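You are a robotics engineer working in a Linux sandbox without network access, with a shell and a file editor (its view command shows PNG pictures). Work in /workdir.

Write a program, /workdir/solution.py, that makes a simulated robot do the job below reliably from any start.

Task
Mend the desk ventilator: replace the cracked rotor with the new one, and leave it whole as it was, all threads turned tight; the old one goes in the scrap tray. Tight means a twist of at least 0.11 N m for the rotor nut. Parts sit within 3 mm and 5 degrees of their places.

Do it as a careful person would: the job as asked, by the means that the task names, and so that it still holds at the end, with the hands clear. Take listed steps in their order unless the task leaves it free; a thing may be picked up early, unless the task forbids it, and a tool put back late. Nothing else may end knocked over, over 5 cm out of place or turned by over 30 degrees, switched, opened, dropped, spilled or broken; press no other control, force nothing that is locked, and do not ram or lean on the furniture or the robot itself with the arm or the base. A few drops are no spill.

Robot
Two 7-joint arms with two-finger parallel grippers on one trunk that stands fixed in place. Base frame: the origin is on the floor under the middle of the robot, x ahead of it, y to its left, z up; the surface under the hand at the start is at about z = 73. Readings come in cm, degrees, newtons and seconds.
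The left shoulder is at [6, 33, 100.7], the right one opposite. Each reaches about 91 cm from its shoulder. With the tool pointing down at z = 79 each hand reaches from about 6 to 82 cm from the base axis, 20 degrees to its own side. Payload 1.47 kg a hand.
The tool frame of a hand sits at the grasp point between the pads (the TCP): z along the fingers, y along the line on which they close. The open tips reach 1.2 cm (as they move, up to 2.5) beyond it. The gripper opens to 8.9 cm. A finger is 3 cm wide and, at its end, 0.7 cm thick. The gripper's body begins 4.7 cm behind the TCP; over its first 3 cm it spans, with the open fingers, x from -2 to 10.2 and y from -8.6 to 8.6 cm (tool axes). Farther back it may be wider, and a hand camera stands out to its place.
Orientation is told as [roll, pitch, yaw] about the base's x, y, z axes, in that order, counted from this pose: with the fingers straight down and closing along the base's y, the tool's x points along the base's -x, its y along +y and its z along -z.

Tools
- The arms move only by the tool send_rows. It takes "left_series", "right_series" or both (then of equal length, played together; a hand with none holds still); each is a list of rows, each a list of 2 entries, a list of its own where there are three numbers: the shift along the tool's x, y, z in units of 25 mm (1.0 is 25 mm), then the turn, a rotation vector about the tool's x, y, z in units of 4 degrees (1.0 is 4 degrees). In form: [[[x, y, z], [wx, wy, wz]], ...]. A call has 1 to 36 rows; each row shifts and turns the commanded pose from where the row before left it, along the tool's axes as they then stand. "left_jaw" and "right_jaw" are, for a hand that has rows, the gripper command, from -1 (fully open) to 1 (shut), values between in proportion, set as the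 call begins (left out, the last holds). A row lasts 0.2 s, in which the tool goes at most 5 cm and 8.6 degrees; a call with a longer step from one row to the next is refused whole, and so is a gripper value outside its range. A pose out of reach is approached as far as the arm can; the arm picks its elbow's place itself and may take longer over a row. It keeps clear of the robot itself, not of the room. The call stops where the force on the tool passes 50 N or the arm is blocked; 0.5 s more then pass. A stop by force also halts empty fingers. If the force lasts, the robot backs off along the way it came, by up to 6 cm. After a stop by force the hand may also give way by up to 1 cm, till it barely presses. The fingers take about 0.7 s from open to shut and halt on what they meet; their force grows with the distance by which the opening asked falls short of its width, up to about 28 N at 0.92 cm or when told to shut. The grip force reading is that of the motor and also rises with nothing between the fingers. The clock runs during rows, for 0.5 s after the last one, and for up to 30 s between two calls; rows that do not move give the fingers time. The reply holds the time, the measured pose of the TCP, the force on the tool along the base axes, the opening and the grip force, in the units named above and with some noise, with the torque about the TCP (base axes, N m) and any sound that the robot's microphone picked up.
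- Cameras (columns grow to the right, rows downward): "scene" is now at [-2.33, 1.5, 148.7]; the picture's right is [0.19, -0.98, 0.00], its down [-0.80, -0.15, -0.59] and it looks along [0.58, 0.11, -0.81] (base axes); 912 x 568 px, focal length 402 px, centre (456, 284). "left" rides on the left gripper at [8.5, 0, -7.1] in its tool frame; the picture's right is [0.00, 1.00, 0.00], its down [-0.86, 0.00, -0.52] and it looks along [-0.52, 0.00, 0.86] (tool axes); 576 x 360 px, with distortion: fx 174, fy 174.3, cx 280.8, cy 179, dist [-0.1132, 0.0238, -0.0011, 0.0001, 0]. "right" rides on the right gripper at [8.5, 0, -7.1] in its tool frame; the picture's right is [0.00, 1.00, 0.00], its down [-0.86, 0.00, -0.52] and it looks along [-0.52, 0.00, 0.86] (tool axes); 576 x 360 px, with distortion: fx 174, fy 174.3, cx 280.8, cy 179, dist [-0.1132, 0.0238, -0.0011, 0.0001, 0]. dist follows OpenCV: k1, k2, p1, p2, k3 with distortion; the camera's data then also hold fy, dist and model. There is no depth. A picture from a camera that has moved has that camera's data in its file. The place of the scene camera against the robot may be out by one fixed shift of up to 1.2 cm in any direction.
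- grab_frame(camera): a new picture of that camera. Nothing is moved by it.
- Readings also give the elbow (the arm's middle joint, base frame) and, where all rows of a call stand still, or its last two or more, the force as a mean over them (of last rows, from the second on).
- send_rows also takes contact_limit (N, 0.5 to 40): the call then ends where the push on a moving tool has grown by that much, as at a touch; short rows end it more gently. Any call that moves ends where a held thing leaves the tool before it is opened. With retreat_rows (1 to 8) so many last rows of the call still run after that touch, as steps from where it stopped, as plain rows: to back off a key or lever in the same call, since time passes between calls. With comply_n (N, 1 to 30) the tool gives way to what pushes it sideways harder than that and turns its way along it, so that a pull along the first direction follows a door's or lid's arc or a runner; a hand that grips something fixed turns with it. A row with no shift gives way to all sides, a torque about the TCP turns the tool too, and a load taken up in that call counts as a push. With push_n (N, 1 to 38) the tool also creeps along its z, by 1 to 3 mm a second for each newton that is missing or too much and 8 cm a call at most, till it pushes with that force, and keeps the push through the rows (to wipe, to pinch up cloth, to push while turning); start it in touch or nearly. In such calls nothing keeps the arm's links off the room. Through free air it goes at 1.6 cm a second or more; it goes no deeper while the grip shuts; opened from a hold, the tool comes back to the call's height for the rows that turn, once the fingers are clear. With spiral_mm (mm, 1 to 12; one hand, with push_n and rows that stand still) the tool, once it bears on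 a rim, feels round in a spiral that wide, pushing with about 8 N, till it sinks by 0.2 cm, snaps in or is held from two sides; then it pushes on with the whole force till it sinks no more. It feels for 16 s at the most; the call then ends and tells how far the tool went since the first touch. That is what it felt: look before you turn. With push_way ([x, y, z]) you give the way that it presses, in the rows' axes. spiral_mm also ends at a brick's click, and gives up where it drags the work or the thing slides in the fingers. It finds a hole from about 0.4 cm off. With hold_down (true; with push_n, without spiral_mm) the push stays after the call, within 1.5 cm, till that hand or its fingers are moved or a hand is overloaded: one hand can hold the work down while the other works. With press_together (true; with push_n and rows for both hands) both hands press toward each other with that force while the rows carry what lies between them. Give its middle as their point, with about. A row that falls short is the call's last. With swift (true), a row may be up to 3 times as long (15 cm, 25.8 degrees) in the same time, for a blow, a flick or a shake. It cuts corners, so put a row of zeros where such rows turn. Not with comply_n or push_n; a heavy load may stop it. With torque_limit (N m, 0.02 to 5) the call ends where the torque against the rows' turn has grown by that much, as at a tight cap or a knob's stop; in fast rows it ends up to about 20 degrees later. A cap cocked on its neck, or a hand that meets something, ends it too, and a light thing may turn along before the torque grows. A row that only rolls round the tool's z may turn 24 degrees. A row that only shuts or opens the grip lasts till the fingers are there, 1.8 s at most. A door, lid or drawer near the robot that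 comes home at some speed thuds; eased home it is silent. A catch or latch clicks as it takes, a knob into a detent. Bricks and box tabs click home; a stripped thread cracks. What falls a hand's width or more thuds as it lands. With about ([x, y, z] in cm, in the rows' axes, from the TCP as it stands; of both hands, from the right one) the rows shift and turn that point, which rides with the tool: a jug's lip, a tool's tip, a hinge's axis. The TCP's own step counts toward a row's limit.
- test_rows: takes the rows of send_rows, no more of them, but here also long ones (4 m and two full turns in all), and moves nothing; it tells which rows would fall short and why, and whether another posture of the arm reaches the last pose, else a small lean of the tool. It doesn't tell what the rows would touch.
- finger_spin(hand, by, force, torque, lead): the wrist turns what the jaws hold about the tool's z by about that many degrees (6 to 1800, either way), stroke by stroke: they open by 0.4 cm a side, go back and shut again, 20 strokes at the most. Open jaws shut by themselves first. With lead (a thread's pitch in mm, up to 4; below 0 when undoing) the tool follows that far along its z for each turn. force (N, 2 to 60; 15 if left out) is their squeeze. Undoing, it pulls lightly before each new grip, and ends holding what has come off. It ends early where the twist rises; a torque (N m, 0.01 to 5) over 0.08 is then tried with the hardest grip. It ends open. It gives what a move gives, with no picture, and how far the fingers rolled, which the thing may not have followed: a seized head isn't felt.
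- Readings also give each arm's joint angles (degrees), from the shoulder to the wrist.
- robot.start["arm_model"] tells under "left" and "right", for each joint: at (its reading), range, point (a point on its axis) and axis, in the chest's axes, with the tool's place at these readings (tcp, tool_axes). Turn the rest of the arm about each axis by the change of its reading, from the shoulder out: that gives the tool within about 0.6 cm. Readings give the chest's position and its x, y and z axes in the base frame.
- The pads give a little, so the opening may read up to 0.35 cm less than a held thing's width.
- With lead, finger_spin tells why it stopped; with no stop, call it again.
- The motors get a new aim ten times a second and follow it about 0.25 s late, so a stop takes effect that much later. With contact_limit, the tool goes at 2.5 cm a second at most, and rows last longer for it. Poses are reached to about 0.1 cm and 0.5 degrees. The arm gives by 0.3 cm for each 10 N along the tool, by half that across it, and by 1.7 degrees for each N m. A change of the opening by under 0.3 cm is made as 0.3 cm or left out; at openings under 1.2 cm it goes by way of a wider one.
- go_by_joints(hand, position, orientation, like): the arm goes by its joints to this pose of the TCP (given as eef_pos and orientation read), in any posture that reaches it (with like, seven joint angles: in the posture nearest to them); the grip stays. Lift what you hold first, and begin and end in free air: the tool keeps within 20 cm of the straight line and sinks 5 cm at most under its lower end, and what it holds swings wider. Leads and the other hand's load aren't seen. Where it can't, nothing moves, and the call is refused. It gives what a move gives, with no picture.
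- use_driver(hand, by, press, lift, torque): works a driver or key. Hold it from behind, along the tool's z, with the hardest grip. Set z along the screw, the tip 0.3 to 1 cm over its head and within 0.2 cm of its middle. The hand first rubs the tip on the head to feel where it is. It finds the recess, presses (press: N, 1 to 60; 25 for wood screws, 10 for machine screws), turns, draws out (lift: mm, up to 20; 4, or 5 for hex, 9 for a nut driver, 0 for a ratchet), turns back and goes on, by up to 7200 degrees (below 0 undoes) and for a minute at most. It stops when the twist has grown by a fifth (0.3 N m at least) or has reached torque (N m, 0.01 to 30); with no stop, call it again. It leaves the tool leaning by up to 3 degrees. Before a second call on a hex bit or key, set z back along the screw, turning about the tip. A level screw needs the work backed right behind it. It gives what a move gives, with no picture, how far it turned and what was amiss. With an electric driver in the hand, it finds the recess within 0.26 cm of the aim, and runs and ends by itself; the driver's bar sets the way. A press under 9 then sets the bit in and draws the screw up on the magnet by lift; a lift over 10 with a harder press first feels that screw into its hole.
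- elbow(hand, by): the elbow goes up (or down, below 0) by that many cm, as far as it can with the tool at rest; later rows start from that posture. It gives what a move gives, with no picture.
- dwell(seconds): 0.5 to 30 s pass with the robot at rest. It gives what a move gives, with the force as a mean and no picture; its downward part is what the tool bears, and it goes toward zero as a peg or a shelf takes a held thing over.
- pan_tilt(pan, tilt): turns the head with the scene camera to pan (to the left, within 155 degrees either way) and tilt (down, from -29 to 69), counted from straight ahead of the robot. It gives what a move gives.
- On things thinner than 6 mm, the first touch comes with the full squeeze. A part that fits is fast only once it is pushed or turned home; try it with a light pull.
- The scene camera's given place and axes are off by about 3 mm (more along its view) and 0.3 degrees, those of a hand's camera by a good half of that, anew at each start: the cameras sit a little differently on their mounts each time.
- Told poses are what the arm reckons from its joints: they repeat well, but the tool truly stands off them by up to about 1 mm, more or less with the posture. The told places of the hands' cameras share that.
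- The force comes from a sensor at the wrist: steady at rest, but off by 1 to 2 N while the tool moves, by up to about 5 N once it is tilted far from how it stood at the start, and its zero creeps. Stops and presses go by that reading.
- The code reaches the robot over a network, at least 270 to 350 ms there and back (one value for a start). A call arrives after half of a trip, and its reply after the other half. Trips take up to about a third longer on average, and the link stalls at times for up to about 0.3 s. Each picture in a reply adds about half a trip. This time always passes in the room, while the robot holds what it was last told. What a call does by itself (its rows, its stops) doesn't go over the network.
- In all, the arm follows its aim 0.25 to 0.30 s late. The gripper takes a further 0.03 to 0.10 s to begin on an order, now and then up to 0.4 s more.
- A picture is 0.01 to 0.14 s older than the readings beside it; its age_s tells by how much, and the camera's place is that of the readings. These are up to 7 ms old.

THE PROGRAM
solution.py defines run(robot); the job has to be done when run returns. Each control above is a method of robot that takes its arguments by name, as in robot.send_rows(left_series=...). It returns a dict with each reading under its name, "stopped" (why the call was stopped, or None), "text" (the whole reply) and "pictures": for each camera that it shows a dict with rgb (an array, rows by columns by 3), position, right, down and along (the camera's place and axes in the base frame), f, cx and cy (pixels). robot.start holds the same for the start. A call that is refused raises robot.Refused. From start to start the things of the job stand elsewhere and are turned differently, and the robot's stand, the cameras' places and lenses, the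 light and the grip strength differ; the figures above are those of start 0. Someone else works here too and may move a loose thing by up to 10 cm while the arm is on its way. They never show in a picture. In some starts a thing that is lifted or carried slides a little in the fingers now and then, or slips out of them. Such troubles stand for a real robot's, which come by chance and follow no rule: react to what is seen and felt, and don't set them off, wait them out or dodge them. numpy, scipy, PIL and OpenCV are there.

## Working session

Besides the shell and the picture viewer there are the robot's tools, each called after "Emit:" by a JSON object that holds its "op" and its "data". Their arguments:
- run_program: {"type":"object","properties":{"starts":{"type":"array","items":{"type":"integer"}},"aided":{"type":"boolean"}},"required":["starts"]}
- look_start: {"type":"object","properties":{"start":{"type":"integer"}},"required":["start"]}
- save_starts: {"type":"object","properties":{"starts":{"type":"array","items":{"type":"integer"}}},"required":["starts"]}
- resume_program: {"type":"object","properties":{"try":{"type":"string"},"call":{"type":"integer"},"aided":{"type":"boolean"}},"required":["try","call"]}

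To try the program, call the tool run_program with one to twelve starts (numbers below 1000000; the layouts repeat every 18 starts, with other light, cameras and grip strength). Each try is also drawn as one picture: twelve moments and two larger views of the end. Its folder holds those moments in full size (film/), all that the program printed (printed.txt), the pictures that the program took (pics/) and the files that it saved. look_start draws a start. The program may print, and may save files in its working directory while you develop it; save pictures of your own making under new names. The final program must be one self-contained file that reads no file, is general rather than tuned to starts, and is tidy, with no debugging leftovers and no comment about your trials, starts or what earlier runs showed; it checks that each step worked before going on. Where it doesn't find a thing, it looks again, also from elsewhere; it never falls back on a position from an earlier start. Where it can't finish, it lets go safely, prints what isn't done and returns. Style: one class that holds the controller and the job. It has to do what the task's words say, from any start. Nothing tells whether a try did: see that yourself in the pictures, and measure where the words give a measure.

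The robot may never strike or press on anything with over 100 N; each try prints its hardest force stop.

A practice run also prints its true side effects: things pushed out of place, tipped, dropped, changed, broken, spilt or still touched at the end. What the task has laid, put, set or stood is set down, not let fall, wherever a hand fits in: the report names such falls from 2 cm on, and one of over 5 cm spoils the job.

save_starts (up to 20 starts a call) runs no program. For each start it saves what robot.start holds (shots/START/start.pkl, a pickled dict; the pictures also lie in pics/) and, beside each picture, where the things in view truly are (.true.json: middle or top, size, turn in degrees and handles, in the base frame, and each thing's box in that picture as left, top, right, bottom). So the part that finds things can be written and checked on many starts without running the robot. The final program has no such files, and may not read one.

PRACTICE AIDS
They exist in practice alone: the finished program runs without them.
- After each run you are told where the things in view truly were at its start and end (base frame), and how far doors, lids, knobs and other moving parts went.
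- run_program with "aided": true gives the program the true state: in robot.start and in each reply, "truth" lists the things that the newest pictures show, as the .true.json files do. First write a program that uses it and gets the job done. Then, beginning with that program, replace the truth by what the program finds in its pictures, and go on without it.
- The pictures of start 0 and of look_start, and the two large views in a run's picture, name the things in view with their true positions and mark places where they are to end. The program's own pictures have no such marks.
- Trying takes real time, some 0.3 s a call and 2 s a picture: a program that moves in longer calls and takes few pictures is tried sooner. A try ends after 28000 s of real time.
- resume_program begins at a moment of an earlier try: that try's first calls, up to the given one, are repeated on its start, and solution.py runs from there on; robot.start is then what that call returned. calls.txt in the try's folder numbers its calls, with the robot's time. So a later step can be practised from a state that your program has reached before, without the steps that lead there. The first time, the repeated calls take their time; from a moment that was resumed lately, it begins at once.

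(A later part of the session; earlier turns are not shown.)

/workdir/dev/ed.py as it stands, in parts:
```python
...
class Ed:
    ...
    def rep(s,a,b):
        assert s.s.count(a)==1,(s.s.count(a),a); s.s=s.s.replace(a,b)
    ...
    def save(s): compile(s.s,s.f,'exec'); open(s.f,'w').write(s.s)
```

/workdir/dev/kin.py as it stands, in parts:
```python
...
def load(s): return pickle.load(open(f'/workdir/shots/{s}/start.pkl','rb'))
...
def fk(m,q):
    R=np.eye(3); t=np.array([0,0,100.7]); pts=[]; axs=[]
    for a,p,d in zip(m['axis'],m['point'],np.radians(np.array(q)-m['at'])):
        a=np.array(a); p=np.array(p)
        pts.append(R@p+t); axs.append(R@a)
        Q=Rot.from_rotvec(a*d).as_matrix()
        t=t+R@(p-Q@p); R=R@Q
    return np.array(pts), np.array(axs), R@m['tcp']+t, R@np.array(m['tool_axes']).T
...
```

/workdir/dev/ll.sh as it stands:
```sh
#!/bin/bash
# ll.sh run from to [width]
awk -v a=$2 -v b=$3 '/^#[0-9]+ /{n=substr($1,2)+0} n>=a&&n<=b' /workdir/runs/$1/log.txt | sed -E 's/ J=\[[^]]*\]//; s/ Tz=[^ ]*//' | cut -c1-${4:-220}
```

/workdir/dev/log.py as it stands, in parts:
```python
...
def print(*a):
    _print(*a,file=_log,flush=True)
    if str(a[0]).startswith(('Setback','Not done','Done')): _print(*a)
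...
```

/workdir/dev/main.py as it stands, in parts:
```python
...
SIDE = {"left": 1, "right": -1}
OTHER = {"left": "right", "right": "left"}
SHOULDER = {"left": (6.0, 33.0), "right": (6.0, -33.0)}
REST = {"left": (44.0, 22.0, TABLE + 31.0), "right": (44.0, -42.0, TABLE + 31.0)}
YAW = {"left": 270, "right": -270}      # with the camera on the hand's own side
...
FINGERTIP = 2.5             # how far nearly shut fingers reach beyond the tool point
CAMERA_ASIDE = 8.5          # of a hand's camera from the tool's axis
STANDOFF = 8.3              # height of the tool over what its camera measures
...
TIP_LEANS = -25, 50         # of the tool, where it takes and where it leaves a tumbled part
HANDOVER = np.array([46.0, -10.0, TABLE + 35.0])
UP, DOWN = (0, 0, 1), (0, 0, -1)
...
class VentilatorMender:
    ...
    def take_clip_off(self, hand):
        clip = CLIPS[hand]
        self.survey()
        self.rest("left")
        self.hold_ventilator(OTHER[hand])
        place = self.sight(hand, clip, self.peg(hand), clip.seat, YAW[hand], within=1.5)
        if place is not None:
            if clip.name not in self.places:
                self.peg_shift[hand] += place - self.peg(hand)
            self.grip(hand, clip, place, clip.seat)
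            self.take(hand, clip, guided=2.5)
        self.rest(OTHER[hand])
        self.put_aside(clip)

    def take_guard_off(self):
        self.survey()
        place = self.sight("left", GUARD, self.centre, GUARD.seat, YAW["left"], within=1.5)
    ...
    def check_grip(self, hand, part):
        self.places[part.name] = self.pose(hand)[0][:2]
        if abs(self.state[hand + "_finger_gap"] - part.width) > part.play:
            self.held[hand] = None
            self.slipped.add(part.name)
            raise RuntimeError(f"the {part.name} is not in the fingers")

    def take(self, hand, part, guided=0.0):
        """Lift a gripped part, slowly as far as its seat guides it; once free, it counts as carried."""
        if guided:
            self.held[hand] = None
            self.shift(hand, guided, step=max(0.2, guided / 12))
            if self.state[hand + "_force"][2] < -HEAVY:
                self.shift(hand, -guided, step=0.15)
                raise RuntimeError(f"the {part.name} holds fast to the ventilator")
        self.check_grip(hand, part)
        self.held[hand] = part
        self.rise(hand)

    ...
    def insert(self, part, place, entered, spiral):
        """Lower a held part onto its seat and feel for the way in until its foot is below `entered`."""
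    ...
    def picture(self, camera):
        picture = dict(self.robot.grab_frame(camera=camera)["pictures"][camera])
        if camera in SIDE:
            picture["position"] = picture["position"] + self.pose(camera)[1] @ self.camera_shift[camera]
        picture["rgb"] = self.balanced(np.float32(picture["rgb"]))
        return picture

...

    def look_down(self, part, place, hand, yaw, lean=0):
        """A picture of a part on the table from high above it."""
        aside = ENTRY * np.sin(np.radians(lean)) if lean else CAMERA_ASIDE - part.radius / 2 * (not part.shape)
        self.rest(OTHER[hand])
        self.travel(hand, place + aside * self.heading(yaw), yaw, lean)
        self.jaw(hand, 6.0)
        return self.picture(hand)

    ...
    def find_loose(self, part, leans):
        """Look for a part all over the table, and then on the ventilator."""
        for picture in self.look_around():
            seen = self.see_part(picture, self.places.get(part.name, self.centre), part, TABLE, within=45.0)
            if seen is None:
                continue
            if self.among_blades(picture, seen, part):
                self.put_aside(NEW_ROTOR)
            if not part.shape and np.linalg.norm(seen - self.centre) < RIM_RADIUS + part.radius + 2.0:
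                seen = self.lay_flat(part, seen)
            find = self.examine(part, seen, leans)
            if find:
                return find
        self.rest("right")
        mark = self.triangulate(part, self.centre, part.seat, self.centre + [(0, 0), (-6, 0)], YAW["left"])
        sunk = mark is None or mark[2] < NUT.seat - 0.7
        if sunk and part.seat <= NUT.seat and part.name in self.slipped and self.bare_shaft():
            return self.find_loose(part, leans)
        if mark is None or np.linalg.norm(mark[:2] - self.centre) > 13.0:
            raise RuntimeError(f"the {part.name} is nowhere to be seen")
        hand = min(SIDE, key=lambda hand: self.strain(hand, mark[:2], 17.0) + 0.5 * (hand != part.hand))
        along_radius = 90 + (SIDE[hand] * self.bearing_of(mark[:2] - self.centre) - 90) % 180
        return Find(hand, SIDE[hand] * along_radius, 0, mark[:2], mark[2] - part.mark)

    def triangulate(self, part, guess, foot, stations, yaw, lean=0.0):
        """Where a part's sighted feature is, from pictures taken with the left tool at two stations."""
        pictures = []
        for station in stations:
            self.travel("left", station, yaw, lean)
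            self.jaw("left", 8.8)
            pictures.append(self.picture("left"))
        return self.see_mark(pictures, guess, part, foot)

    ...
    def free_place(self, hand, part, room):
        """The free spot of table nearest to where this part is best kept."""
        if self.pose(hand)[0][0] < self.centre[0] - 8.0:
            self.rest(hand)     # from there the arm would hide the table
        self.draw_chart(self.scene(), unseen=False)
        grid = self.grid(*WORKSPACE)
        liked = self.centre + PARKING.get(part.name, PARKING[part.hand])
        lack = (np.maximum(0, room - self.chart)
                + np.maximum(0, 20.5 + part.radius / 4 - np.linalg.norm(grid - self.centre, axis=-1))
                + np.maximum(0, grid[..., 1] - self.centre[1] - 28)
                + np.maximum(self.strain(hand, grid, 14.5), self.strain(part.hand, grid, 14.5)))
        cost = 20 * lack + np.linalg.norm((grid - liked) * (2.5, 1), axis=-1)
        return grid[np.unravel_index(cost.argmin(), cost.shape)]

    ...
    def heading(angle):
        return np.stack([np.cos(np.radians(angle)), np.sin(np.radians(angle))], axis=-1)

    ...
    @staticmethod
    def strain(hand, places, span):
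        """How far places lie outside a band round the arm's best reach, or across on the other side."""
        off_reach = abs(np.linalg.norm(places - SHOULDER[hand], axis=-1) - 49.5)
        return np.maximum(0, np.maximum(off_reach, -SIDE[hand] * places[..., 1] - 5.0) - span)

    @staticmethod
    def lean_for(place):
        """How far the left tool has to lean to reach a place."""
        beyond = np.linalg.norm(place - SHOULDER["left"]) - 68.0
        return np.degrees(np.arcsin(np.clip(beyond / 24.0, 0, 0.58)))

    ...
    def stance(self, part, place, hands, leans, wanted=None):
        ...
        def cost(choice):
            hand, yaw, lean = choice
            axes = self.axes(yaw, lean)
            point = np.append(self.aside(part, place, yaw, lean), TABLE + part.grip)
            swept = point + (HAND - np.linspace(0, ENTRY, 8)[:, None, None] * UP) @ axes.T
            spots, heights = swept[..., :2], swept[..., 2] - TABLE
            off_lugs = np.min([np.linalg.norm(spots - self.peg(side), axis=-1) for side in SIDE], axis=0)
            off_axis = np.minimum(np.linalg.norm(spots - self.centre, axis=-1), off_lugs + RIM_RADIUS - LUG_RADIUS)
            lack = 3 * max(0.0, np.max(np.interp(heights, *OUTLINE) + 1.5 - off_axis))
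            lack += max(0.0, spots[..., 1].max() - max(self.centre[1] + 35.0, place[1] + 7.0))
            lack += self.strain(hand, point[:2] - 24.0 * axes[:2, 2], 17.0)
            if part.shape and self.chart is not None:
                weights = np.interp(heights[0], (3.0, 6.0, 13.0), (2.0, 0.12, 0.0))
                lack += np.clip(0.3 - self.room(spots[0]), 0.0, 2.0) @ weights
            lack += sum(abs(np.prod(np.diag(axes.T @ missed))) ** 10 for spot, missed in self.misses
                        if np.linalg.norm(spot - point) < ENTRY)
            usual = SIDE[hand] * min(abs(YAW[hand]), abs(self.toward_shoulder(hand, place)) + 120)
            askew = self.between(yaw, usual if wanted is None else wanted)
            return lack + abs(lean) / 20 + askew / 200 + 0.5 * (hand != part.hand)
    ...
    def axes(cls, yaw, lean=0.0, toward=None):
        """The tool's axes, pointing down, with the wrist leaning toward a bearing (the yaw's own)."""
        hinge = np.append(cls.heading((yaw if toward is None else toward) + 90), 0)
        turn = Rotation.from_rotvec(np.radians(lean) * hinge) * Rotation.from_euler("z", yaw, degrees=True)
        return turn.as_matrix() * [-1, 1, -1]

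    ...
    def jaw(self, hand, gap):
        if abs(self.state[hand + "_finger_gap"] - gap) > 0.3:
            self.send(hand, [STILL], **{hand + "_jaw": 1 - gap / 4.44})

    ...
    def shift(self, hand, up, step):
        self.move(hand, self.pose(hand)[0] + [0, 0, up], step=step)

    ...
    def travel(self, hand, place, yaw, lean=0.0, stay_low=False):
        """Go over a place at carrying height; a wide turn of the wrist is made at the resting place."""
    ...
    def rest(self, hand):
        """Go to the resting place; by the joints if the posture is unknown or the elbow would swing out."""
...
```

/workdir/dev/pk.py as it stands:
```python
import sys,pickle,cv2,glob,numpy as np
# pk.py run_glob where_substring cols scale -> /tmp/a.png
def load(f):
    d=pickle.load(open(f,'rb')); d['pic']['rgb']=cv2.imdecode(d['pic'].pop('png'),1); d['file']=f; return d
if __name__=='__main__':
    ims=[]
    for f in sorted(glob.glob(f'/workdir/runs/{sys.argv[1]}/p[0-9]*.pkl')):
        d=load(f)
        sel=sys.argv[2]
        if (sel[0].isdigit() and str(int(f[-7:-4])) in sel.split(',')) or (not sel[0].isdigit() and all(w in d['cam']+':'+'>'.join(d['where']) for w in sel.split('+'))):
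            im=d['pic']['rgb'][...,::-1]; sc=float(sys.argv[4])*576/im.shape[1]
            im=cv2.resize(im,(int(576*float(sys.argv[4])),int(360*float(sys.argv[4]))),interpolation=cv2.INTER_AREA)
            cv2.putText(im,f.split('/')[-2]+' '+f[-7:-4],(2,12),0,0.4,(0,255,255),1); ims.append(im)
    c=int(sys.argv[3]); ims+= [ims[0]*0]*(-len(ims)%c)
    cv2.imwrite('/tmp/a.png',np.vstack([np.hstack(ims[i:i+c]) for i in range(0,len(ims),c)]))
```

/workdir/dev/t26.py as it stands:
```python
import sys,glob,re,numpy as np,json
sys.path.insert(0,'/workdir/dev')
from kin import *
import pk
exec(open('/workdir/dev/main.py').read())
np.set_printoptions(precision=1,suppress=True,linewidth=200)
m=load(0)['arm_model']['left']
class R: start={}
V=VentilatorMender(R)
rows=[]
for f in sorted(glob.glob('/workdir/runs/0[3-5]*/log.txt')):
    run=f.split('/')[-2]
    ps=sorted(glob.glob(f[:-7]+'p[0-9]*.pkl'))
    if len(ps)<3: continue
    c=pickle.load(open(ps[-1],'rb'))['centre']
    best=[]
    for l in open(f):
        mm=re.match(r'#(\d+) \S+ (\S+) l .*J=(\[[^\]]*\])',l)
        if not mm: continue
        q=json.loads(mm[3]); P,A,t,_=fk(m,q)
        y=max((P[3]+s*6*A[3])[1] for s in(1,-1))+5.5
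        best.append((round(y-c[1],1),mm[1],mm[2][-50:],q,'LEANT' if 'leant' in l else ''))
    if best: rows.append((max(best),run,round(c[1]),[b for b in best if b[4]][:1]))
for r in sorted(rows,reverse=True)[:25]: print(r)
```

```bash
cd /workdir && python3 - <<'E'
import sys,glob,re,numpy as np,json
sys.path.insert(0,'/workdir/dev')
from kin import *
m=load(0)['arm_model']['left']
rows=[]
for f in sorted(glob.glob('/workdir/runs/0[3-5]*/log.txt')):
    prev=None
    for l in open(f):
        mm=re.match(r'#(\d+) \S+ (\S+) l .*p=(\[[^\]]*\]) o=.*J=(\[[^\]]*\])',l)
        if not mm: continue
        q=json.loads(mm[4]); P,A,t,_=fk(m,q)
        y=max((P[3]+s*6*A[3])[1] for s in(1,-1))+5.5
        if prev and y>45.5 and not re.search('look_down|triangulate|examine>(travel|jaw)|jaw$',mm[2]): rows.append((round(y+2,1),f.split('/')[-2],mm[1],mm[2][-40:],mm[3],q[:4],prev[:4]))
        prev=q
for r in sorted(rows,reverse=True)[:40]: print(*r)
E
```

```text
50.9 053_start31 228 fit_nut>pick_up>take>rise>shift [30.48,11.45,94.95] [42, -27, -1, 146] [40, 1, 1, 159]
50.9 053_start31 221 ose>examine>inspect>sight>measure>travel [30.62,11.5,95.07] [42, -27, -1, 146] [45, -21, 9, 141]
50.9 034_start18 23 find_loose>lay_flat>park>free_place>rest [43.85,21.44,103.67] [47, -18, -26, 122] [69, 34, -4, 87]
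50.6 053_start31 211 ose>examine>inspect>sight>measure>travel [30.56,11.55,95.05] [38, -28, 2, 146] [39, -21, 15, 140]
50.6 034_start18 41 guard_off>put_aside>park>free_place>rest [43.88,22.04,104.09] [43, -18, -23, 122] [64, 18, 0, 97]
50.3 058_start17 300 let_go>withdraw>release>back_off [35.87,20.19,97.72] [26, -29, -2, 142] [26, -27, -2, 146]
50.1 053_start31 214 fit_nut>survey>measure>travel>rise>shift [30.57,11.55,95.07] [38, -27, 3, 146] [37, -13, 4, 157]
49.9 058_start9 174 de>pick_up>make_ready>turn_over>back_off [43.54,6.73,108.02] [28, -18, -19, 148] [36, -8, -12, 139]
49.9 043_start7 38 de>pick_up>make_ready>turn_over>back_off [43.61,6.73,107.99] [29, -17, -21, 148] [37, -7, -13, 138]
49.6 037_start7 188 let_go>rest [44.03,22.02,104.06] [36, -17, -17, 121] [48, 2, 1, 117]
49.5 047_start14 158 de>pick_up>make_ready>turn_over>back_off [43.57,6.74,108.02] [26, -17, -18, 148] [34, -7, -10, 139]
49.3 045_start6 22 t_clip>pick_up>make_ready>fetch>approach [70.64,18.06,83.3] [-9, 60, 16, 57] [-9, 55, 17, 46]
49.1 047_start3 274 scrap_old_rotor>travel [28.7,4.66,97.0] [30, -34, 20, 150] [18, -16, -2, 122]
49.0 055_start42 183 fit_new_rotor>pick_up>take>rise>shift [42.25,29.05,95.01] [19, -19, -12, 139] [16, 4, -10, 150]
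49.0 045_start6 21 fit_clip>pick_up>make_ready>fetch>travel [70.55,17.78,96.97] [-9, 55, 17, 46] [-9, 53, 17, 49]
49.0 037_start7 169 let_go>rest [44.0,22.06,103.99] [30, -17, -12, 122] [42, 3, 7, 117]
48.8 058_start1 1400 off>put_aside>make_ready>fetch>take>rise [57.11,17.53,81.01] [-12, 28, 16, 115] [-3, 38, 20, 110]
48.8 037_start5 478 let_go>rest [43.92,21.99,103.99] [29, -17, -11, 122] [35, 14, -6, 102]
48.8 037_start1 282 let_go>rest [44.0,22.06,103.92] [29, -17, -11, 122] [36, 8, -6, 110]
48.7 058_start7 164 oose>lay_flat>fetch>park>free_place>rest [43.93,22.02,103.92] [28, -17, -10, 122] [36, 10, 18, 123]
48.7 055_start42 176 ose>examine>inspect>sight>measure>travel [42.33,29.04,95.05] [17, -19, -10, 139] [19, -24, -6, 144]
48.7 047_start3 281 scrap_old_rotor>take>rise>shift [28.54,4.7,95.08] [29, -34, 22, 153] [29, -12, 26, 163]
48.7 047_start15 438 oose>lay_flat>fetch>park>free_place>rest [43.98,21.92,104.01] [30, -16, -12, 121] [43, 16, 15, 116]
48.7 047_start15 414 let_go>rest [44.01,21.96,103.98] [29, -16, -12, 122] [45, 16, 17, 114]
48.6 058_start1 691 off>put_aside>make_ready>fetch>take>rise [58.18,17.67,80.93] [-10, 30, 13, 112] [-3, 37, 18, 110]
48.5 058_start17 315 otor>pick_up>make_ready>turn_over>travel [40.01,24.63,97.0] [17, -23, -3, 139] [18, -16, -2, 122]
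48.5 058_start17 262 let_go>withdraw>release>back_off [39.24,25.0,97.16] [15, -25, -2, 140] [15, -23, -2, 144]
48.5 058_start17 249 otor>pick_up>make_ready>turn_over>travel [39.27,24.95,97.01] [15, -25, -2, 141] [18, -16, -2, 121]
48.5 037_start4 164 let_go>rest [43.98,22.08,104.0] [26, -17, -9, 122] [31, 10, -6, 108]
48.4 058_start17 325 _up>make_ready>turn_over>take>rise>shift [39.99,24.61,94.97] [17, -22, -3, 142] [17, 0, -4, 154]
48.4 058_start17 260 _up>make_ready>turn_over>take>rise>shift [39.22,25.0,94.11] [15, -24, -2, 144] [15, -1, -2, 155]
48.4 058_start1 224 ose>examine>inspect>sight>measure>travel [39.96,24.04,95.04] [18, -22, -3, 141] [23, -30, 5, 147]
48.4 047_start8 499 let_go>rest [43.91,22.03,104.03] [26, -17, -8, 122] [40, 21, 2, 87]
48.4 037_start7 149 let_go>rest [43.93,21.99,104.04] [25, -17, -8, 122] [37, 2, 12, 117]
48.4 037_start2 138 find_loose>lay_flat>park>free_place>rest [44.03,22.0,103.92] [28, -16, -10, 122] [50, 21, 17, 105]
48.3 037_start4 138 let_go>rest [43.84,22.01,103.98] [24, -17, -7, 122] [29, 10, -3, 108]
48.3 037_start2 428 fit_clip>rest [43.86,22.04,103.93] [24, -17, -7, 122] [32, 33, 2, 75]
48.3 037_start12 217 >find_loose>examine>sight>measure>travel [40.56,26.35,97.01] [15, -23, -3, 139] [17, -16, -1, 121]
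48.3 033_start19 133 unscrew_nut>put_aside>park>travel [39.95,24.48,97.04] [15, -24, -1, 139] [16, -16, 0, 122]
48.2 058_start17 309 ose>examine>inspect>sight>measure>travel [40.13,24.79,95.08] [16, -22, -2, 141] [19, -26, 3, 145]
```

```bash
cd /workdir && dev/ll.sh 058_start7 531 640 210 | grep -v "jaw \|approach\|survey\|rise>shift" | head -70
```

```text
#531 1498.5 fit_clip>pick_up>make_ready>move_tumbled>tip>set_down r  p=[43.69,-17.44,84.32] o=[0.2,50.0,120.3] F=[-0.4,1.0,-0.1] gap=3.17 E=-27 inhand [0.22,0.01,2.47] tilt 105 
#532 1502.0 fit_clip>pick_up>make_ready>move_tumbled>tip>set_down r  p=[43.73,-17.51,78.33] o=[0.2,50.0,120.3] F=[-0.5,0.4,-0.3] gap=3.17 E=-25 inhand [0.21,0.06,2.48] tilt 105 
#533 1506.0 fit_clip>pick_up>make_ready>move_tumbled>tip>set_down>touch r  p=[43.68,-17.53,75.72] o=[0.2,50.0,120.3] F=[-0.3,0.5,0.1] gap=3.17 E=-24 inhand [0.14,0.04,2.37] tilt 108 ['TOUCH']
#535 1508.7 fit_clip>pick_up>make_ready>move_tumbled>tip>set_down>release>back_off r  p=[42.51,-15.52,77.63] o=[0.2,50.0,120.3] F=[-0.3,0.7,-0.3] gap=4.77 E=-24 
#537 1514.0 fit_clip>pick_up>make_ready>move_tumbled>look_down>travel r  p=[40.26,-11.47,95.09] o=[-0.1,0.1,120.1] F=[-0.1,-0.5,0.5] gap=4.8 E=-32 
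#539 PIC 91 right fit_clip>pick_up>make_ready>move_tumbled>look_down
      CLIP [44.6, -19.1, 74.3] 108
      CLIP [55.2, -8.9, 74.0] 0
#540 1517.5 fit_clip>pick_up>make_ready>move_tumbled>inspect>sight>measure>travel r  p=[44.47,-18.91,94.98] o=[-0.1,-0.3,119.9] F=[-0.6,-0.5,0.2] gap=6.02 E=-33 
#542 PIC 92 right fit_clip>pick_up>make_ready>move_tumbled>inspect>sight>measure
      LIE left clip [ 44.53 -19.24] [ 0.48 -0.82 -0.31] true ([44.6, -19.1, 74.3], 108, -132.0)
#544 1528.4 fit_clip>pick_up>make_ready>move_tumbled>tip>travel r  p=[44.97,-19.89,95.02] o=[0.2,-24.7,120.1] F=[-0.5,-1.2,0.5] gap=5.95 E=-33 
#547 1539.0 fit_clip>pick_up>make_ready>move_tumbled>tip>grip r  p=[44.85,-19.98,76.31] o=[-0.2,-25.1,119.8] F=[-0.9,-1.0,0.5] gap=5.28 E=-30 
#550 1546.5 fit_clip>pick_up>make_ready>move_tumbled>tip>travel r  p=[43.72,-17.9,95.03] o=[0.5,49.9,120.4] F=[-0.5,0.1,0.0] gap=3.2 E=-30 inhand [0.03,-0.02,2.25] tilt 33 
#551 1548.3 fit_clip>pick_up>make_ready>move_tumbled>tip>set_down r  p=[43.83,-17.82,84.25] o=[0.4,49.8,120.3] F=[-0.7,0.6,0.1] gap=3.2 E=-27 inhand [0.08,-0.02,2.18] tilt 34 
#552 1551.6 fit_clip>pick_up>make_ready>move_tumbled>tip>set_down r  p=[43.73,-17.97,78.24] o=[0.5,49.8,120.3] F=[-0.4,0.4,-0.5] gap=3.2 E=-26 inhand [0.11,0.0,2.21] tilt 34 
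#553 1555.0 fit_clip>pick_up>make_ready>move_tumbled>tip>set_down>touch r  p=[43.69,-17.94,76.15] o=[0.5,49.8,120.4] F=[-0.5,0.6,0.3] gap=3.2 E=-25 inhand [0.08,-0.07,2.18] tilt 33 ['TOUCH']
#555 1558.0 fit_clip>pick_up>make_ready>move_tumbled>tip>set_down>release>back_off r  p=[42.54,-16.04,78.09] o=[0.5,49.8,120.4] F=[-0.3,0.0,-0.3] gap=4.8 E=-25 
#557 1563.1 fit_clip>pick_up>make_ready>move_tumbled>look_down>travel r  p=[40.23,-11.85,95.02] o=[-0.2,0.3,120.1] F=[-0.1,0.0,0.7] gap=4.8 E=-32 
#559 PIC 93 right fit_clip>pick_up>make_ready>move_tumbled>look_down
      CLIP [44.6, -19.5, 74.0] 0
#560 1566.5 fit_clip>pick_up>make_ready>move_tumbled>inspect>sight>measure>travel r  p=[44.59,-19.24,95.08] o=[0.2,0.0,120.1] F=[-0.6,0.2,0.2] gap=6.02 E=-33 
#562 PIC 94 right fit_clip>pick_up>make_ready>move_tumbled>inspect>sight>measure
      LIE left clip [ 44.62 -19.62] [0. 0. 1.] true ([44.6, -19.5, 74.0], 0, 165.0)
#564 1578.6 fit_clip>pick_up>make_ready>move_tumbled>rest r  p=[43.99,-41.99,103.97] o=[-0.2,0.0,120.2] F=[-0.3,0.1,0.5] gap=6.02 E=-34 
#565 PIC 95 scene fit_clip>pick_up>make_ready>find_loose>find_loose>look_around>scene
#566 1582.9 fit_clip>pick_up>make_ready>find_loose>find_loose>examine>look_down>travel r  p=[45.04,-10.8,96.97] o=[0.2,0.0,90.0] F=[-0.5,-0.7,0.7] gap=6.02 E=-31 
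#567 PIC 96 right fit_clip>pick_up>make_ready>find_loose>find_loose>examine>look_down
#568 1585.3 fit_clip>pick_up>make_ready>find_loose>find_loose>examine>inspect>sight>measure>travel r  p=[44.56,-19.64,96.91] o=[0.2,-0.2,90.1] F=[-0.6,-0.4,0.2] gap=6.02 E=-32 
#570 PIC 97 right fit_clip>pick_up>make_ready>find_loose>find_loose>examine>inspect>sight>measure
      LIE left clip [ 44.56 -19.58] [0. 0. 1.] true ([44.6, -19.5, 74.0], 0, 165.0)
      FIND left clip right -270 0 [ 44.56 -19.58] 73.0 [0. 0. 1.] true ([44.6, -19.5, 74.0], 0)
#571 1594.9 fit_clip>pick_up>make_ready>fetch>travel r  p=[44.54,-19.57,95.05] o=[-0.3,0.4,90.1] F=[-0.4,-0.2,0.4] gap=6.02 E=-32 
#575 1606.0 fit_clip>pick_up>make_ready>fetch>grip>settle r  p=[44.6,-19.55,78.4] o=[0.0,-0.1,90.1] F=[-0.7,-0.7,0.6] gap=5.28 E=-31 
#576 1608.1 fit_clip>pick_up>make_ready>fetch>grip r  p=[44.56,-19.71,75.84] o=[0.1,-0.1,90.1] F=[-0.6,-0.2,0.5] gap=5.28 E=-30 
#578 1611.3 fit_clip>pick_up>make_ready>fetch>take>shift r  p=[44.53,-19.68,76.61] o=[-0.5,-0.1,90.1] F=[-0.6,-0.3,0.0] gap=2.21 E=-30 
#580 1617.1 fit_clip>pick_up>make_ready>fetch>park>free_place>rest r  p=[43.96,-41.95,104.09] o=[0.3,0.2,89.7] F=[-0.8,-0.9,0.0] gap=2.21 E=-34 inhand [-0.16,-0.05,1.79] tilt 1 
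#581 PIC 98 scene fit_clip>pick_up>make_ready>fetch>park>free_place>scene
      CLIP [44.0, -41.8, 102.3] 1
#582 1620.9 fit_clip>pick_up>make_ready>fetch>park>travel r  p=[43.54,-15.65,100.73] o=[0.3,0.3,97.2] F=[-0.7,-0.4,0.5] gap=0.0 E=-32 inhand [-5.38,-12.55,26.64] tilt 0 ['heard: thud','stopped in row 11 (right 
Setback in 'fit the left clip': the left clip is not in the fingers
#584 1623.9 let_go>withdraw>release>back_off r  p=[43.57,-15.59,103.74] o=[0.3,0.2,97.1] F=[-0.6,-0.6,0.3] gap=1.6 E=-32 
#585 1627.0 let_go>rest r  p=[43.98,-42.09,104.02] o=[0.0,-0.2,105.3] F=[-0.2,-0.1,0.3] gap=1.6 E=-34 
      CLIP [21.6, -4.1, 5.6] 0
      CLIP [55.2, -8.9, 74.0] 0
#590 1637.8 fit_clip>rest l  p=[44.07,21.96,103.99] o=[0.1,-0.1,-89.8] F=[-0.3,-0.1,-0.1] gap=6.05 E=33 
#591 PIC 100 scene fit_clip>pick_up>make_ready>find_loose>find_loose>look_around>scene
#592 1640.2 fit_clip>pick_up>make_ready>find_loose>find_loose>look_around>scene l  p=[44.07,21.95,103.97] o=[0.1,-0.1,-89.8] F=[-0.2,0.1,-0.1] gap=6.05 E=33 
#593 PIC 101 scene fit_clip>pick_up>make_ready>find_loose>find_loose>look_around>scene
#594 1642.9 fit_clip>pick_up>make_ready>find_loose>find_loose>look_around>scene l  p=[44.07,21.95,103.97] o=[0.1,-0.1,-89.8] F=[-0.2,0.0,0.1] gap=6.05 E=33 
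#595 PIC 102 scene fit_clip>pick_up>make_ready>find_loose>find_loose>look_around>scene
#596 1645.4 fit_clip>pick_up>make_ready>find_loose>find_loose>look_around>scene l  p=[44.07,21.95,103.98] o=[0.1,-0.1,-89.8] F=[-0.2,-0.1,0.0] gap=6.05 E=33 
#597 PIC 103 scene fit_clip>pick_up>make_ready>find_loose>find_loose>look_around>scene
#598 1650.0 fit_clip>pick_up>make_ready>find_loose>find_loose>look_around>travel l  p=[69.75,24.08,96.99] o=[0.0,0.0,-90.3] F=[-0.2,0.1,0.0] gap=6.05 E=30 
#599 PIC 104 left fit_clip>pick_up>make_ready>find_loose>find_loose>look_around
#600 1653.8 fit_clip>pick_up>make_ready>find_loose>find_loose>look_around>rest l  p=[43.99,21.9,103.91] o=[0.2,0.0,-89.8] F=[-0.1,0.3,0.3] gap=6.02 E=33 
#601 1658.2 fit_clip>pick_up>make_ready>find_loose>find_loose>look_around>travel r  p=[67.93,-5.96,96.96] o=[0.0,0.4,89.9] F=[-0.8,-0.4,0.7] gap=1.6 E=-23 
#602 PIC 105 right fit_clip>pick_up>make_ready>find_loose>find_loose>look_around
#603 1663.6 fit_clip>pick_up>make_ready>find_loose>find_loose>look_around>rest r  p=[43.88,-42.02,103.8] o=[-0.1,-0.3,90.1] F=[-0.5,-0.3,0.4] gap=1.6 E=-34 
#604 1665.9 fit_clip>pick_up>make_ready>find_loose>find_loose>look_around>travel l  p=[44.8,8.09,97.04] o=[-0.1,0.2,-90.1] F=[-0.2,0.5,0.2] gap=6.05 E=30 
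#605 PIC 106 left fit_clip>pick_up>make_ready>find_loose>find_loose>look_around
#606 1669.0 fit_clip>pick_up>make_ready>find_loose>find_loose>look_around>rest l  p=[43.94,22.07,104.03] o=[0.0,0.1,-90.1] F=[-0.4,0.3,-0.1] gap=6.05 E=33 
#607 1671.4 fit_clip>pick_up>make_ready>find_loose>find_loose>look_around>travel r  p=[44.83,-23.96,96.96] o=[0.1,0.0,90.1] F=[-0.6,-0.3,0.4] gap=1.6 E=-33 
#608 PIC 107 right fit_clip>pick_up>make_ready>find_loose>find_loose>look_around
#609 1674.4 fit_clip>pick_up>make_ready>find_loose>find_loose>rest r  p=[43.98,-41.95,104.1] o=[0.1,-0.1,90.2] F=[-0.5,-0.1,0.5] gap=1.6 E=-34 
#610 1677.9 fit_clip>pick_up>make_ready>find_loose>find_loose>triangulate>travel l  p=[63.91,8.19,96.97] o=[0.0,-0.3,-90.0] F=[-0.3,0.2,0.3] gap=6.05 E=26 
#612 PIC 108 left fit_clip>pick_up>make_ready>find_loose>find_loose>triangulate
#613 1681.1 fit_clip>pick_up>make_ready>find_loose>find_loose>triangulate>travel l  p=[57.87,8.05,97.03] o=[0.1,0.2,-89.8] F=[-0.5,0.3,-0.3] gap=8.83 E=27 
#614 PIC 109 left fit_clip>pick_up>make_ready>find_loose>find_loose>triangulate
      MARK left clip None true ([55.2, -8.9, 74.0], 0)
```

```bash
cd /workdir && cp dev/main.py dev/main_v7a.py && cat dev/ed.py && cat dev/mkres.py && cat dev/rep.py && python3 - <<'E'
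import sys; sys.path.insert(0,'dev')
from ed import Ed
e=Ed()
e.rep('''REST = {"left"''','''REACH = {"left": (35.5, 66.5), "right": (32.5, 66.5)}       # any nearer, the left elbow meets the wall
REST = {"left"''')
e.rep('''CAMERA_ASIDE = 8.5 ''','''WRIST = 24.0                # how far the wrist lies behind it
CAMERA_ASIDE = 8.5 ''')
e.rep("HANDOVER = np.array([46.0, -10.0,","HANDOVER = np.array([49.0, -10.0,")
e.rep('''    def strain(hand, places, span):
        """How far places lie outside a band round the arm's best reach, or across on the other side."""
        off_reach = abs(np.linalg.norm(places - SHOULDER[hand], axis=-1) - 49.5)
        return np.maximum(0, np.maximum(off_reach, -SIDE[hand] * places[..., 1] - 5.0) - span)
''','''    def strain(hand, places, margin=0.0):
        """By how much places are too near or far for an arm, too far across, or too close to the other hand."""
        reach, apart = (np.linalg.norm(places - spot[:2], axis=-1) for spot in (SHOULDER[hand], REST[OTHER[hand]]))
        excess = REACH[hand][0] - reach, reach - REACH[hand][1], -SIDE[hand] * places[..., 1] - 22.0, 18.0 - apart
        return np.maximum(0, np.max(excess, axis=0) + margin)
''')
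e.rep("self.strain(hand, mark[:2], 17.0)","self.strain(hand, mark[:2])")
e.rep("self.strain(hand, grid, 14.5), self.strain(part.hand, grid, 14.5)","self.strain(hand, grid, 2.5), self.strain(part.hand, grid, 2.5)")
e.rep("self.strain(hand, point[:2] - 24.0 * axes[:2, 2], 17.0)","self.strain(hand, point[:2] - WRIST * axes[:2, 2])")
e.rep("beyond / 24.0","beyond / WRIST")
e.rep('''        self.rest(OTHER[hand])
        self.travel(hand, place + aside * self.heading(yaw), yaw, lean)
        self.jaw(hand, 6.0)
        return self.picture(hand)
''','''        self.rest(OTHER[hand])
        return self.look_from(hand, place + aside * self.heading(yaw), yaw, lean, gap=6.0)
''')
e.rep('''    def look_down(self''','''    def look_from(self, hand, station, yaw, lean, gap):
        """A picture from carrying height; a station too near the shoulder is moved outward."""
        out = station - WRIST * self.axes(yaw, lean)[:2, 2] - SHOULDER[hand]
        self.travel(hand, station + out * max(0.0, (REACH[hand][0] + 1.5) / np.linalg.norm(out) - 1), yaw, lean)
        self.jaw(hand, gap)
        return self.picture(hand)

    def look_down(self''')
e.rep('''        pictures = []
        for station in stations:
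            self.travel("left", station, yaw, lean)
            self.jaw("left", 8.8)
            pictures.append(self.picture("left"))
''','''        pictures = [self.look_from("left", station, yaw, lean, gap=8.8) for station in stations]
''')
e.rep('''            self.shift(hand, guided, step=max(0.2, guided / 12))
''','''            try:
                self.shift(hand, guided, step=max(0.2, guided / 12))
            finally:
                self.check_grip(hand, part)
''')
e.rep('''holds fast to the ventilator")
        self.check_grip(hand, part)
''','''holds fast to the ventilator")
''')
e.save()
E
awk 'length>118' dev/main.py; python3 -m pyflakes dev/main.py 2>&1 | head; grep -n "turn_over" runs/058_start9/log.txt | cut -c1-150 | head -5; grep -n "PIC" runs/058_start9/log.txt | sed -n 18,32p | cut -c1-150
```

```text
import re
class Ed:
    def __init__(s,f='/workdir/dev/main.py'): s.f=f; s.s=open(f).read()
    def rep(s,a,b):
        assert s.s.count(a)==1,(s.s.count(a),a); s.s=s.s.replace(a,b)
    def method(s,name,new):
        m=re.search(r'(    @\w+\n)?    def %s\(.*?(?=\n    (def |@|# ---)|\n\ndef run)'%name,s.s,re.S)
        assert m,name
        s.s=s.s[:m.start()]+new.strip('\n')+'\n'+s.s[m.end():] if new else s.s[:m.start()]+s.s[m.end()+1:]
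    def save(s): compile(s.s,s.f,'exec'); open(s.f,'w').write(s.s)
import sys,pickle,glob,numpy as np
# mkres.py run:last_pic:first_step[:last_step] ... -> solution.py that resumes the job (case chosen by the robot's time)
cases={}
for spec in sys.argv[1:]:
    run,last,first,*end=spec.split(':'); sh={}
    for i in range(1,int(last)+1):
        d=pickle.load(open(f'/workdir/runs/{run}/p{i:03d}.pkl','rb'))
        if d['shift'] is not None: sh[d['cam']]=d['shift'].tolist()
    cases[d['state']['t']]=(int(first),int(end[0]) if end else None,d['centre'].tolist(),sh,{k:v.tolist() for k,v in d['places'].items()})
    print(run,[l.split()[0] for l in open(f'/workdir/runs/{run}/log.txt') if f' PIC {last} ' in l],d['state']['t'])
src=open('/workdir/dev/main.py').read().replace('        while steps and self.attempt','        steps=steps[self.FIRST:self.LAST]\n        while steps and self.attempt')
src+=open('/workdir/dev/log.py').read()+f'''
CASES={cases}
class Resumed(Logged):
    def run(s):
        s.FIRST,s.LAST,centre,sh,places=CASES[min(CASES,key=lambda t:abs(t-s.state['t']+0.3))]
        s.centre=np.array(centre); s.bearing=90.
        s.camera_shift={{k:np.array(v) for k,v in sh.items()}}
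        s.places={{k:np.array(v) for k,v in places.items()}}
        s.slipped={{[None,'left clip','right clip','guard','nut','old rotor','new rotor','nut','guard','left clip','right clip'][s.FIRST]}}
        s.let_go()
        super().run()
Main=Resumed
'''
open('/workdir/solution.py','w').write(src)
import sys,glob,re,numpy as np
# rep.py run_glob [v]: compact report
for f in sorted(glob.glob(f'/workdir/runs/{sys.argv[1]}/log.txt')):
    print('==',f.split('/')[-2]); E=0; n=''; hot=False
    for l in open(f):
        l=l.rstrip()
        m=re.match(r'#(\d+) ',l)
        if m: n=m[1]
        if l.startswith(('Setback','Not done','Done')): print(n,l[:200]); hot=hot or 'Setback' in l; hot=hot and not l.startswith('Setback-test')
        elif len(sys.argv)>2 and re.match(r' +(FIND|MARK|FACE)',l): print(n,l.strip()[:170])
        elif 'CHANGED desk' in l and len(sys.argv)>2: print(n,l.strip())
        m=re.search(r'F=(\[.*?\])',l)
        if m and np.linalg.norm(eval(m[1]))>9 and 'press' not in l and 'spiral' not in l: print('   FORCE',re.sub(r' [oJ]=\[.*?\]','',l)[:200])
        m=re.search(r' l .*E=(\d+)',l)
        if m: E=max(E,int(m[1]))
    print('   calls',n,'max left elbow y',E)
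python3.13: No module named pyflakes
172:#153 339.6 take_guard_off>put_aside>pick_up>make_ready>turn_over>swing r  p=[44.01,-42.0,104.08] o=[0.1,0.0,-89.8] F=[-0.1,0.4,0.1] Tz=-0.02 gap=6
173:#154 341.5 take_guard_off>put_aside>pick_up>make_ready>turn_over>travel>rest>rise>shift l  p=[30.13,-13.97,95.01] o=[0.2,0.0,-120.1] F=[0.2,0.2,0.
174:#155 345.7 take_guard_off>put_aside>pick_up>make_ready>turn_over>travel>rest l  p=[43.97,21.99,104.11] o=[-0.1,0.3,-119.9] F=[0.0,-0.1,0.3] Tz=-0.
175:#156 349.7 take_guard_off>put_aside>pick_up>make_ready>turn_over>travel>swing l  p=[43.99,22.05,104.0] o=[-0.1,-0.1,90.2] F=[0.1,-0.2,0.4] Tz=0.0 
176:#157 354.1 take_guard_off>put_aside>pick_up>make_ready>turn_over>travel l  p=[20.29,-15.16,97.1] o=[0.0,0.0,89.8] F=[0.0,-0.1,0.2] Tz=0.0 gap=5.98
123:#114 PIC 18 right take_clip_off>put_aside>make_ready>find_loose>find_loose>examine>look_down
126:#117 PIC 19 right take_clip_off>put_aside>make_ready>find_loose>find_loose>examine>inspect>sight>measure
135:#123 PIC 20 left take_guard_off>survey>measure
137:#125 PIC 21 left take_guard_off>sight>measure
143:#131 PIC 22 scene take_guard_off>put_aside>park>free_place>scene
148:#135 PIC 23 left take_guard_off>put_aside>park>travel>move
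158:#142 PIC 24 left take_guard_off>survey>measure
160:#144 PIC 25 left take_guard_off>sight>measure
161:#145 PIC 26 scene take_guard_off>put_aside>pick_up>make_ready>find_loose>find_loose>look_around>scene
163:#147 PIC 27 left take_guard_off>put_aside>pick_up>make_ready>find_loose>find_loose>examine>look_down
166:#150 PIC 28 left take_guard_off>put_aside>pick_up>make_ready>find_loose>find_loose>examine>inspect>sight>measure
168:#152 PIC 29 left take_guard_off>put_aside>pick_up>make_ready>find_loose>find_loose>examine>inspect>sight>measure
196:#177 PIC 30 scene take_guard_off>put_aside>pick_up>make_ready>turn_over>park>free_place>scene
205:#185 PIC 31 scene take_guard_off>put_aside>pick_up>make_ready>find_loose>find_loose>look_around>scene
210:#189 PIC 32 scene take_guard_off>put_aside>pick_up>make_ready>find_loose>find_loose>look_around>scene
```

```bash
cd /workdir && python3 dev/mkres.py 058_start9:26:3:4 058_start17:43:6:8 && sed -n 143,146p runs/058_start9/calls.txt
```

```text
058_start9 ['#145'] 319.4
058_start17 ['#293'] 812.7
143 319.4 s send_rows
144 319.7 s grab_frame
145 320.3 s grab_frame
146 324.6 s send_rows
```

Emit:
{"op": "resume_program", "data": {"try": "058_start9", "call": 143, "aided": true}}

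```text
start 9: the program ran to its end; ended at 507 s after 76 calls; force stops 0; side effects: none; picture: runs/060_start9/film.png
truly, at the start (base frame, cm): new rotor middle [56.9, 29.5, 74.4], turned -8.0 degrees; front guard middle [59.0, -2.0, 87.9], turned -90.0 degrees; rotor nut middle [59.0, -2.0, 86.0], turned -90.0 degrees; guard clip middle [59.0, 8.8, 87.2], turned -90.0 degrees; guard clip middle [59.0, -12.8, 87.2], turned -90.0 degrees; cracked rotor middle [59.0, -2.6, 83.6], turned -90.0 degrees; scrap top [78.0, 23.6, 73.4], turned -88.0 degrees; herring can middle [53.7, -26.3, 77.8], turned -56.0 degrees; desk ventilator middle [59.0, -2.0, 80.1], turned -90.0 degrees; tomato paste can middle [62.0, -26.3, 77.8], turned -100.0 degrees; tomato paste can middle [53.7, -34.6, 77.8], turned -73.0 degrees; tomato paste can middle [62.0, -34.6, 77.8], turned -88.0 degrees; card tray middle [62.0, -30.5, 74.7], turned -90.0 degrees; herring can middle [70.3, -26.3, 77.8], turned -140.0 degrees; herring can middle [70.3, -34.6, 77.8], turned -139.0 degrees
truly, at the end (base frame, cm): new rotor middle [56.9, 29.5, 74.4], turned -8.0 degrees; front guard middle [35.0, -13.6, 75.4], turned -119.0 degrees; rotor nut middle [58.9, -2.0, 86.0], turned -89.0 degrees; guard clip middle [38.0, 3.9, 74.0], turned -105.0 degrees; guard clip middle [43.2, -24.9, 74.0], turned -87.0 degrees; cracked rotor middle [58.9, -2.6, 83.6], turned -89.0 degrees; scrap top [78.0, 23.6, 73.4], turned -88.0 degrees; tomato paste can middle [53.7, -34.6, 77.8], turned -73.0 degrees; herring can middle [53.7, -26.3, 77.8], turned -56.0 degrees; tomato paste can middle [62.0, -34.6, 77.8], turned -88.0 degrees; divider middle [64.0, -42.7, 78.2], turned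 -90.0 degrees; divider middle [64.0, -45.5, 78.2], turned -90.0 degrees; divider middle [64.0, -48.3, 78.2], turned -90.0 degrees; tomato paste can middle [62.0, -26.3, 77.8], turned -100.0 degrees; divider block middle [64.0, -45.5, 74.2], turned 0.0 degrees; card tray middle [62.0, -30.5, 74.7], turned -90.0 degrees
Done.
```

Emit:
{"op": "resume_program", "data": {"try": "058_start17", "call": 292, "aided": true}}

```text
start 17: the program ran to its end; ended at 1236 s after 122 calls; force stops 0; side effects: none; picture: runs/061_start17/film.png
truly, at the start (base frame, cm): new rotor middle [50.9, 24.4, 74.4], turned -18.0 degrees; front guard middle [59.0, -2.0, 87.9], turned -90.0 degrees; rotor nut middle [59.0, -2.0, 86.0], turned -90.0 degrees; guard clip middle [59.0, 8.8, 87.2], turned -90.0 degrees; guard clip middle [59.0, -12.8, 87.2], turned -90.0 degrees; cracked rotor middle [59.0, -2.6, 83.6], turned -90.0 degrees; scrap top [81.6, 20.8, 73.4], turned -90.0 degrees; herring can middle [53.7, -26.3, 77.8], turned -56.0 degrees; tomato paste can middle [53.7, -34.6, 77.8], turned -73.0 degrees; tomato paste can middle [62.0, -26.3, 77.8], turned -100.0 degrees; desk ventilator middle [59.0, -2.0, 80.1], turned -90.0 degrees; tomato paste can middle [62.0, -34.6, 77.8], turned -88.0 degrees; card tray middle [62.0, -30.5, 74.7], turned -90.0 degrees; herring can middle [70.3, -26.3, 77.8], turned -140.0 degrees; herring can middle [70.3, -34.6, 77.8], turned -139.0 degrees; divider middle [64.0, -42.7, 78.2], turned -90.0 degrees
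truly, at the end (base frame, cm): new rotor middle [59.3, -2.1, 83.6], turned -18.0 degrees; front guard middle [34.7, -13.9, 75.4], turned -122.0 degrees; rotor nut middle [58.8, -1.9, 86.0], turned -90.0 degrees; guard clip middle [38.0, 4.2, 74.0], turned -105.0 degrees; guard clip middle [40.5, -27.1, 74.0], turned -89.0 degrees; cracked rotor middle [82.0, 20.2, 74.8], turned -64.0 degrees; scrap top [81.6, 20.8, 73.4], turned -90.0 degrees; tomato paste can middle [53.7, -34.6, 77.8], turned -73.0 degrees; herring can middle [53.7, -26.3, 77.8], turned -56.0 degrees; tomato paste can middle [62.0, -34.6, 77.8], turned -88.0 degrees; divider middle [64.0, -42.7, 78.2], turned -90.0 degrees; divider middle [64.0, -45.5, 78.2], turned -90.0 degrees; divider middle [64.0, -48.3, 78.2], turned -90.0 degrees; tomato paste can middle [62.0, -26.3, 77.8], turned -100.0 degrees; divider block middle [64.0, -45.5, 74.2], turned 0.0 degrees; card tray middle [62.0, -30.5, 74.7], turned -90.0 degrees
Done.
```

```bash
cd /workdir && python3 dev/rep.py '06[01]*' v; sed -i "s#runs/0\[3-5\]\*/log.txt'#runs/'+sys.argv[1]+'/log.txt'#" dev/t26.py; python3 dev/t26.py '06*'; grep tighten_nut runs/061_start17/log.txt | cut -c1-200
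```

```text
== 060_start9
18 MARK guard [ 29.45 -15.04  74.69] true ([29.4, -15.1, 75.4], 180)
18 FACE guard (array([ 29.45256118, -15.03842604]), 73.0, (0, 0, -1)) true ([29.4, -15.1, 75.4], 180)
18 FIND guard left 240 0 [ 29.45 -15.04] 73.0 [ 0  0 -1] true ([29.4, -15.1, 75.4], 180)
59 MARK guard [ 34.91 -12.96  77.38] true ([34.9, -13.0, 75.4], 0)
59 FACE guard (array([ 34.90542719, -12.97439839]), 73.0, (0, 0, 1)) true ([34.9, -13.0, 75.4], 0)
59 FIND guard left 240 0 [ 34.91 -12.97] 73.0 [0 0 1] true ([34.9, -13.0, 75.4], 0)
76 Done.
   calls 76 max left elbow y 35
== 061_start17
15 MARK new rotor [40.12 24.77 76.15] true ([39.904188906600154, 24.590884651807325, 74.4], 180)
15 FACE new rotor (array([40.00915274, 24.62588969]), 73.0, (0, 0, -1)) true ([39.904188906600154, 24.590884651807325, 74.4], 180)
15 FIND new rotor left 225 0 [40.01 24.63] 73.0 [ 0  0 -1] true ([39.904188906600154, 24.590884651807325, 74.4], 180)
62 MARK new rotor [28.53  2.71 76.27] true ([28.390800983962503, 2.5388122209715025, 74.4], 0)
62 FACE new rotor (array([28.42043744,  2.46603217]), 73.0, (0, 0, 1)) true ([28.390800983962503, 2.5388122209715025, 74.4], 0)
62 FIND new rotor left 240 0 [28.42  2.47] 73.0 [0 0 1] true ([28.390800983962503, 2.5388122209715025, 74.4], 0)
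82 FIND nut left 270 0 [38.04 12.04] 73.0 [0. 0. 1.] true ([38.1, 12.1, 74.0], 0)
   FORCE #110 1213.3 fit_nut>tighten_nut l {'push_n': 16} p=[58.76,-2.05,87.87] F=[0.2,-0.5,15.7] Tz=0.17 gap=2.91 E=22
   FORCE #111 1215.2 fit_nut>tighten_nut l {'push_n': 16} p=[58.77,-2.03,87.88] F=[-0.6,0.1,16.9] Tz=0.2 gap=2.91 E=22
   FORCE #112 1217.1 fit_nut>tighten_nut l {'push_n': 16} p=[58.77,-2.04,87.88] F=[0.0,-0.2,15.4] Tz=0.23 gap=2.91 E=22
   FORCE #113 1218.9 fit_nut>tighten_nut l {'push_n': 16} p=[58.76,-2.05,87.88] F=[-0.4,-0.2,17.0] Tz=0.25 gap=2.91 E=22
   FORCE #114 1220.9 fit_nut>tighten_nut l {'push_n': 16} p=[58.77,-2.04,87.88] F=[0.5,-0.3,15.8] Tz=0.22 gap=2.91 E=22
   FORCE #115 1222.7 fit_nut>tighten_nut l {'push_n': 16} p=[58.77,-2.03,87.88] F=[-0.4,-0.2,16.6] Tz=0.47 gap=2.91 E=22
122 Done.
   calls 122 max left elbow y 35
((np.float64(48.4), '21', 'it_new_rotor>pick_up>make_ready>turn_over>grip>jaw', [16, -23, -2, 139, -1, 64, -76], ''), '061_start17', -2, [])
((np.float64(48.2), '37', 'ff>put_aside>pick_up>make_ready>turn_over>back_off', [24, -11, -18, 142, 100, 75, -134], ''), '060_start9', -2, [])
#103 1199.1 fit_nut>tighten_nut l  p=[58.85,-2.09,94.37] o=[0.1,0.1,-90.0] F=[0.5,0.1,0.5] Tz=0.05 gap=6.08 J=[29,34,6,73,-4,72,126] E=22 
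#104 1200.4 fit_nut>tighten_nut>grip>jaw l  p=[58.85,-2.09,94.37] o=[0.1,0.1,-90.0] F=[0.5,0.0,0.4] Tz=0.05 gap=4.99 J=[29,34,6,73,-4,72,126] E=22 
#105 1202.9 fit_nut>tighten_nut>grip>settle>approach l  p=[58.79,-2.12,90.37] o=[0.1,0.1,-90.0] F=[0.7,0.0,0.4] Tz=0.05 gap=4.99 J=[29,36,6,78,-4,67,126] E=22 
#106 1204.0 fit_nut>tighten_nut>grip>settle l  p=[58.77,-2.01,90.43] o=[0.1,0.1,-90.0] F=[0.4,0.0,0.3] Tz=0.04 gap=4.99 J=[29,35,6,78,-4,67,126] E=22 
#107 1206.1 fit_nut>tighten_nut>grip l  p=[58.76,-2.09,87.92] o=[0.1,0.1,-90.0] F=[0.8,-0.3,0.3] Tz=0.06 gap=4.99 J=[29,37,6,80,-4,63,126] E=22 
#108 1207.6 fit_nut>tighten_nut>grip>jaw l  p=[58.77,-2.04,87.89] o=[0.3,-0.3,-90.0] F=[-1.1,2.7,1.0] Tz=0.09 gap=2.91 J=[29,36,6,81,-4,63,126] E=22 
#109 1211.5 fit_nut>tighten_nut>press l {'push_n': 16} p=[58.76,-2.05,87.88] o=[0.5,-0.1,-89.6] F=[0.4,-0.2,15.9] Tz=0.15 gap=2.91 J=[29,36,6,81,-4,62,126] E=22 
#110 1213.3 fit_nut>tighten_nut l {'push_n': 16} p=[58.76,-2.05,87.87] o=[0.4,0.0,-92.4] F=[0.2,-0.5,15.7] Tz=0.17 gap=2.91 J=[29,36,6,81,-4,63,124] E=22 
#111 1215.2 fit_nut>tighten_nut l {'push_n': 16} p=[58.77,-2.03,87.88] o=[0.4,-0.3,-95.6] F=[-0.6,0.1,16.9] Tz=0.2 gap=2.91 J=[28,36,7,81,-4,62,121] E=22 
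#112 1217.1 fit_nut>tighten_nut l {'push_n': 16} p=[58.77,-2.04,87.88] o=[0.3,-0.1,-98.9] F=[0.0,-0.2,15.4] Tz=0.23 gap=2.91 J=[28,37,7,81,-5,63,118] E=22 
#113 1218.9 fit_nut>tighten_nut l {'push_n': 16} p=[58.76,-2.05,87.88] o=[0.4,0.1,-102.1] F=[-0.4,-0.2,17.0] Tz=0.25 gap=2.91 J=[28,37,8,81,-6,63,115] E=22 
#114 1220.9 fit_nut>tighten_nut l {'push_n': 16} p=[58.77,-2.04,87.88] o=[0.2,-0.1,-105.2] F=[0.5,-0.3,15.8] Tz=0.22 gap=2.91 J=[27,37,8,80,-6,63,112] E=22 
#115 1222.7 fit_nut>tighten_nut l {'push_n': 16} p=[58.77,-2.03,87.88] o=[0.2,-0.1,-107.9] F=[-0.4,-0.2,16.6] Tz=0.47 gap=2.91 J=[27,37,9,80,-6,63,109] E=22 
#116 1226.6 fit_nut>tighten_nut>release>ease>press l {'push_n': 1} p=[58.77,-2.01,87.88] o=[0.3,-0.1,-107.5] F=[0.3,-0.4,0.8] Tz=0.09 gap=2.91 J=[27,37,9,81,-6,63,109] E=22 
#117 1227.9 fit_nut>tighten_nut>release>jaw l  p=[58.76,-2.01,87.89] o=[0.3,-0.1,-107.5] F=[0.5,-0.1,0.2] Tz=0.05 gap=4.53 J=[27,37,9,81,-6,63,109] E=22 
#118 1229.5 fit_nut>tighten_nut>release>back_off l  p=[58.76,-1.98,90.87] o=[0.3,-0.1,-107.5] F=[0.8,0.2,0.0] Tz=0.05 gap=4.53 J=[27,35,9,78,-5,67,109] E=23 
```

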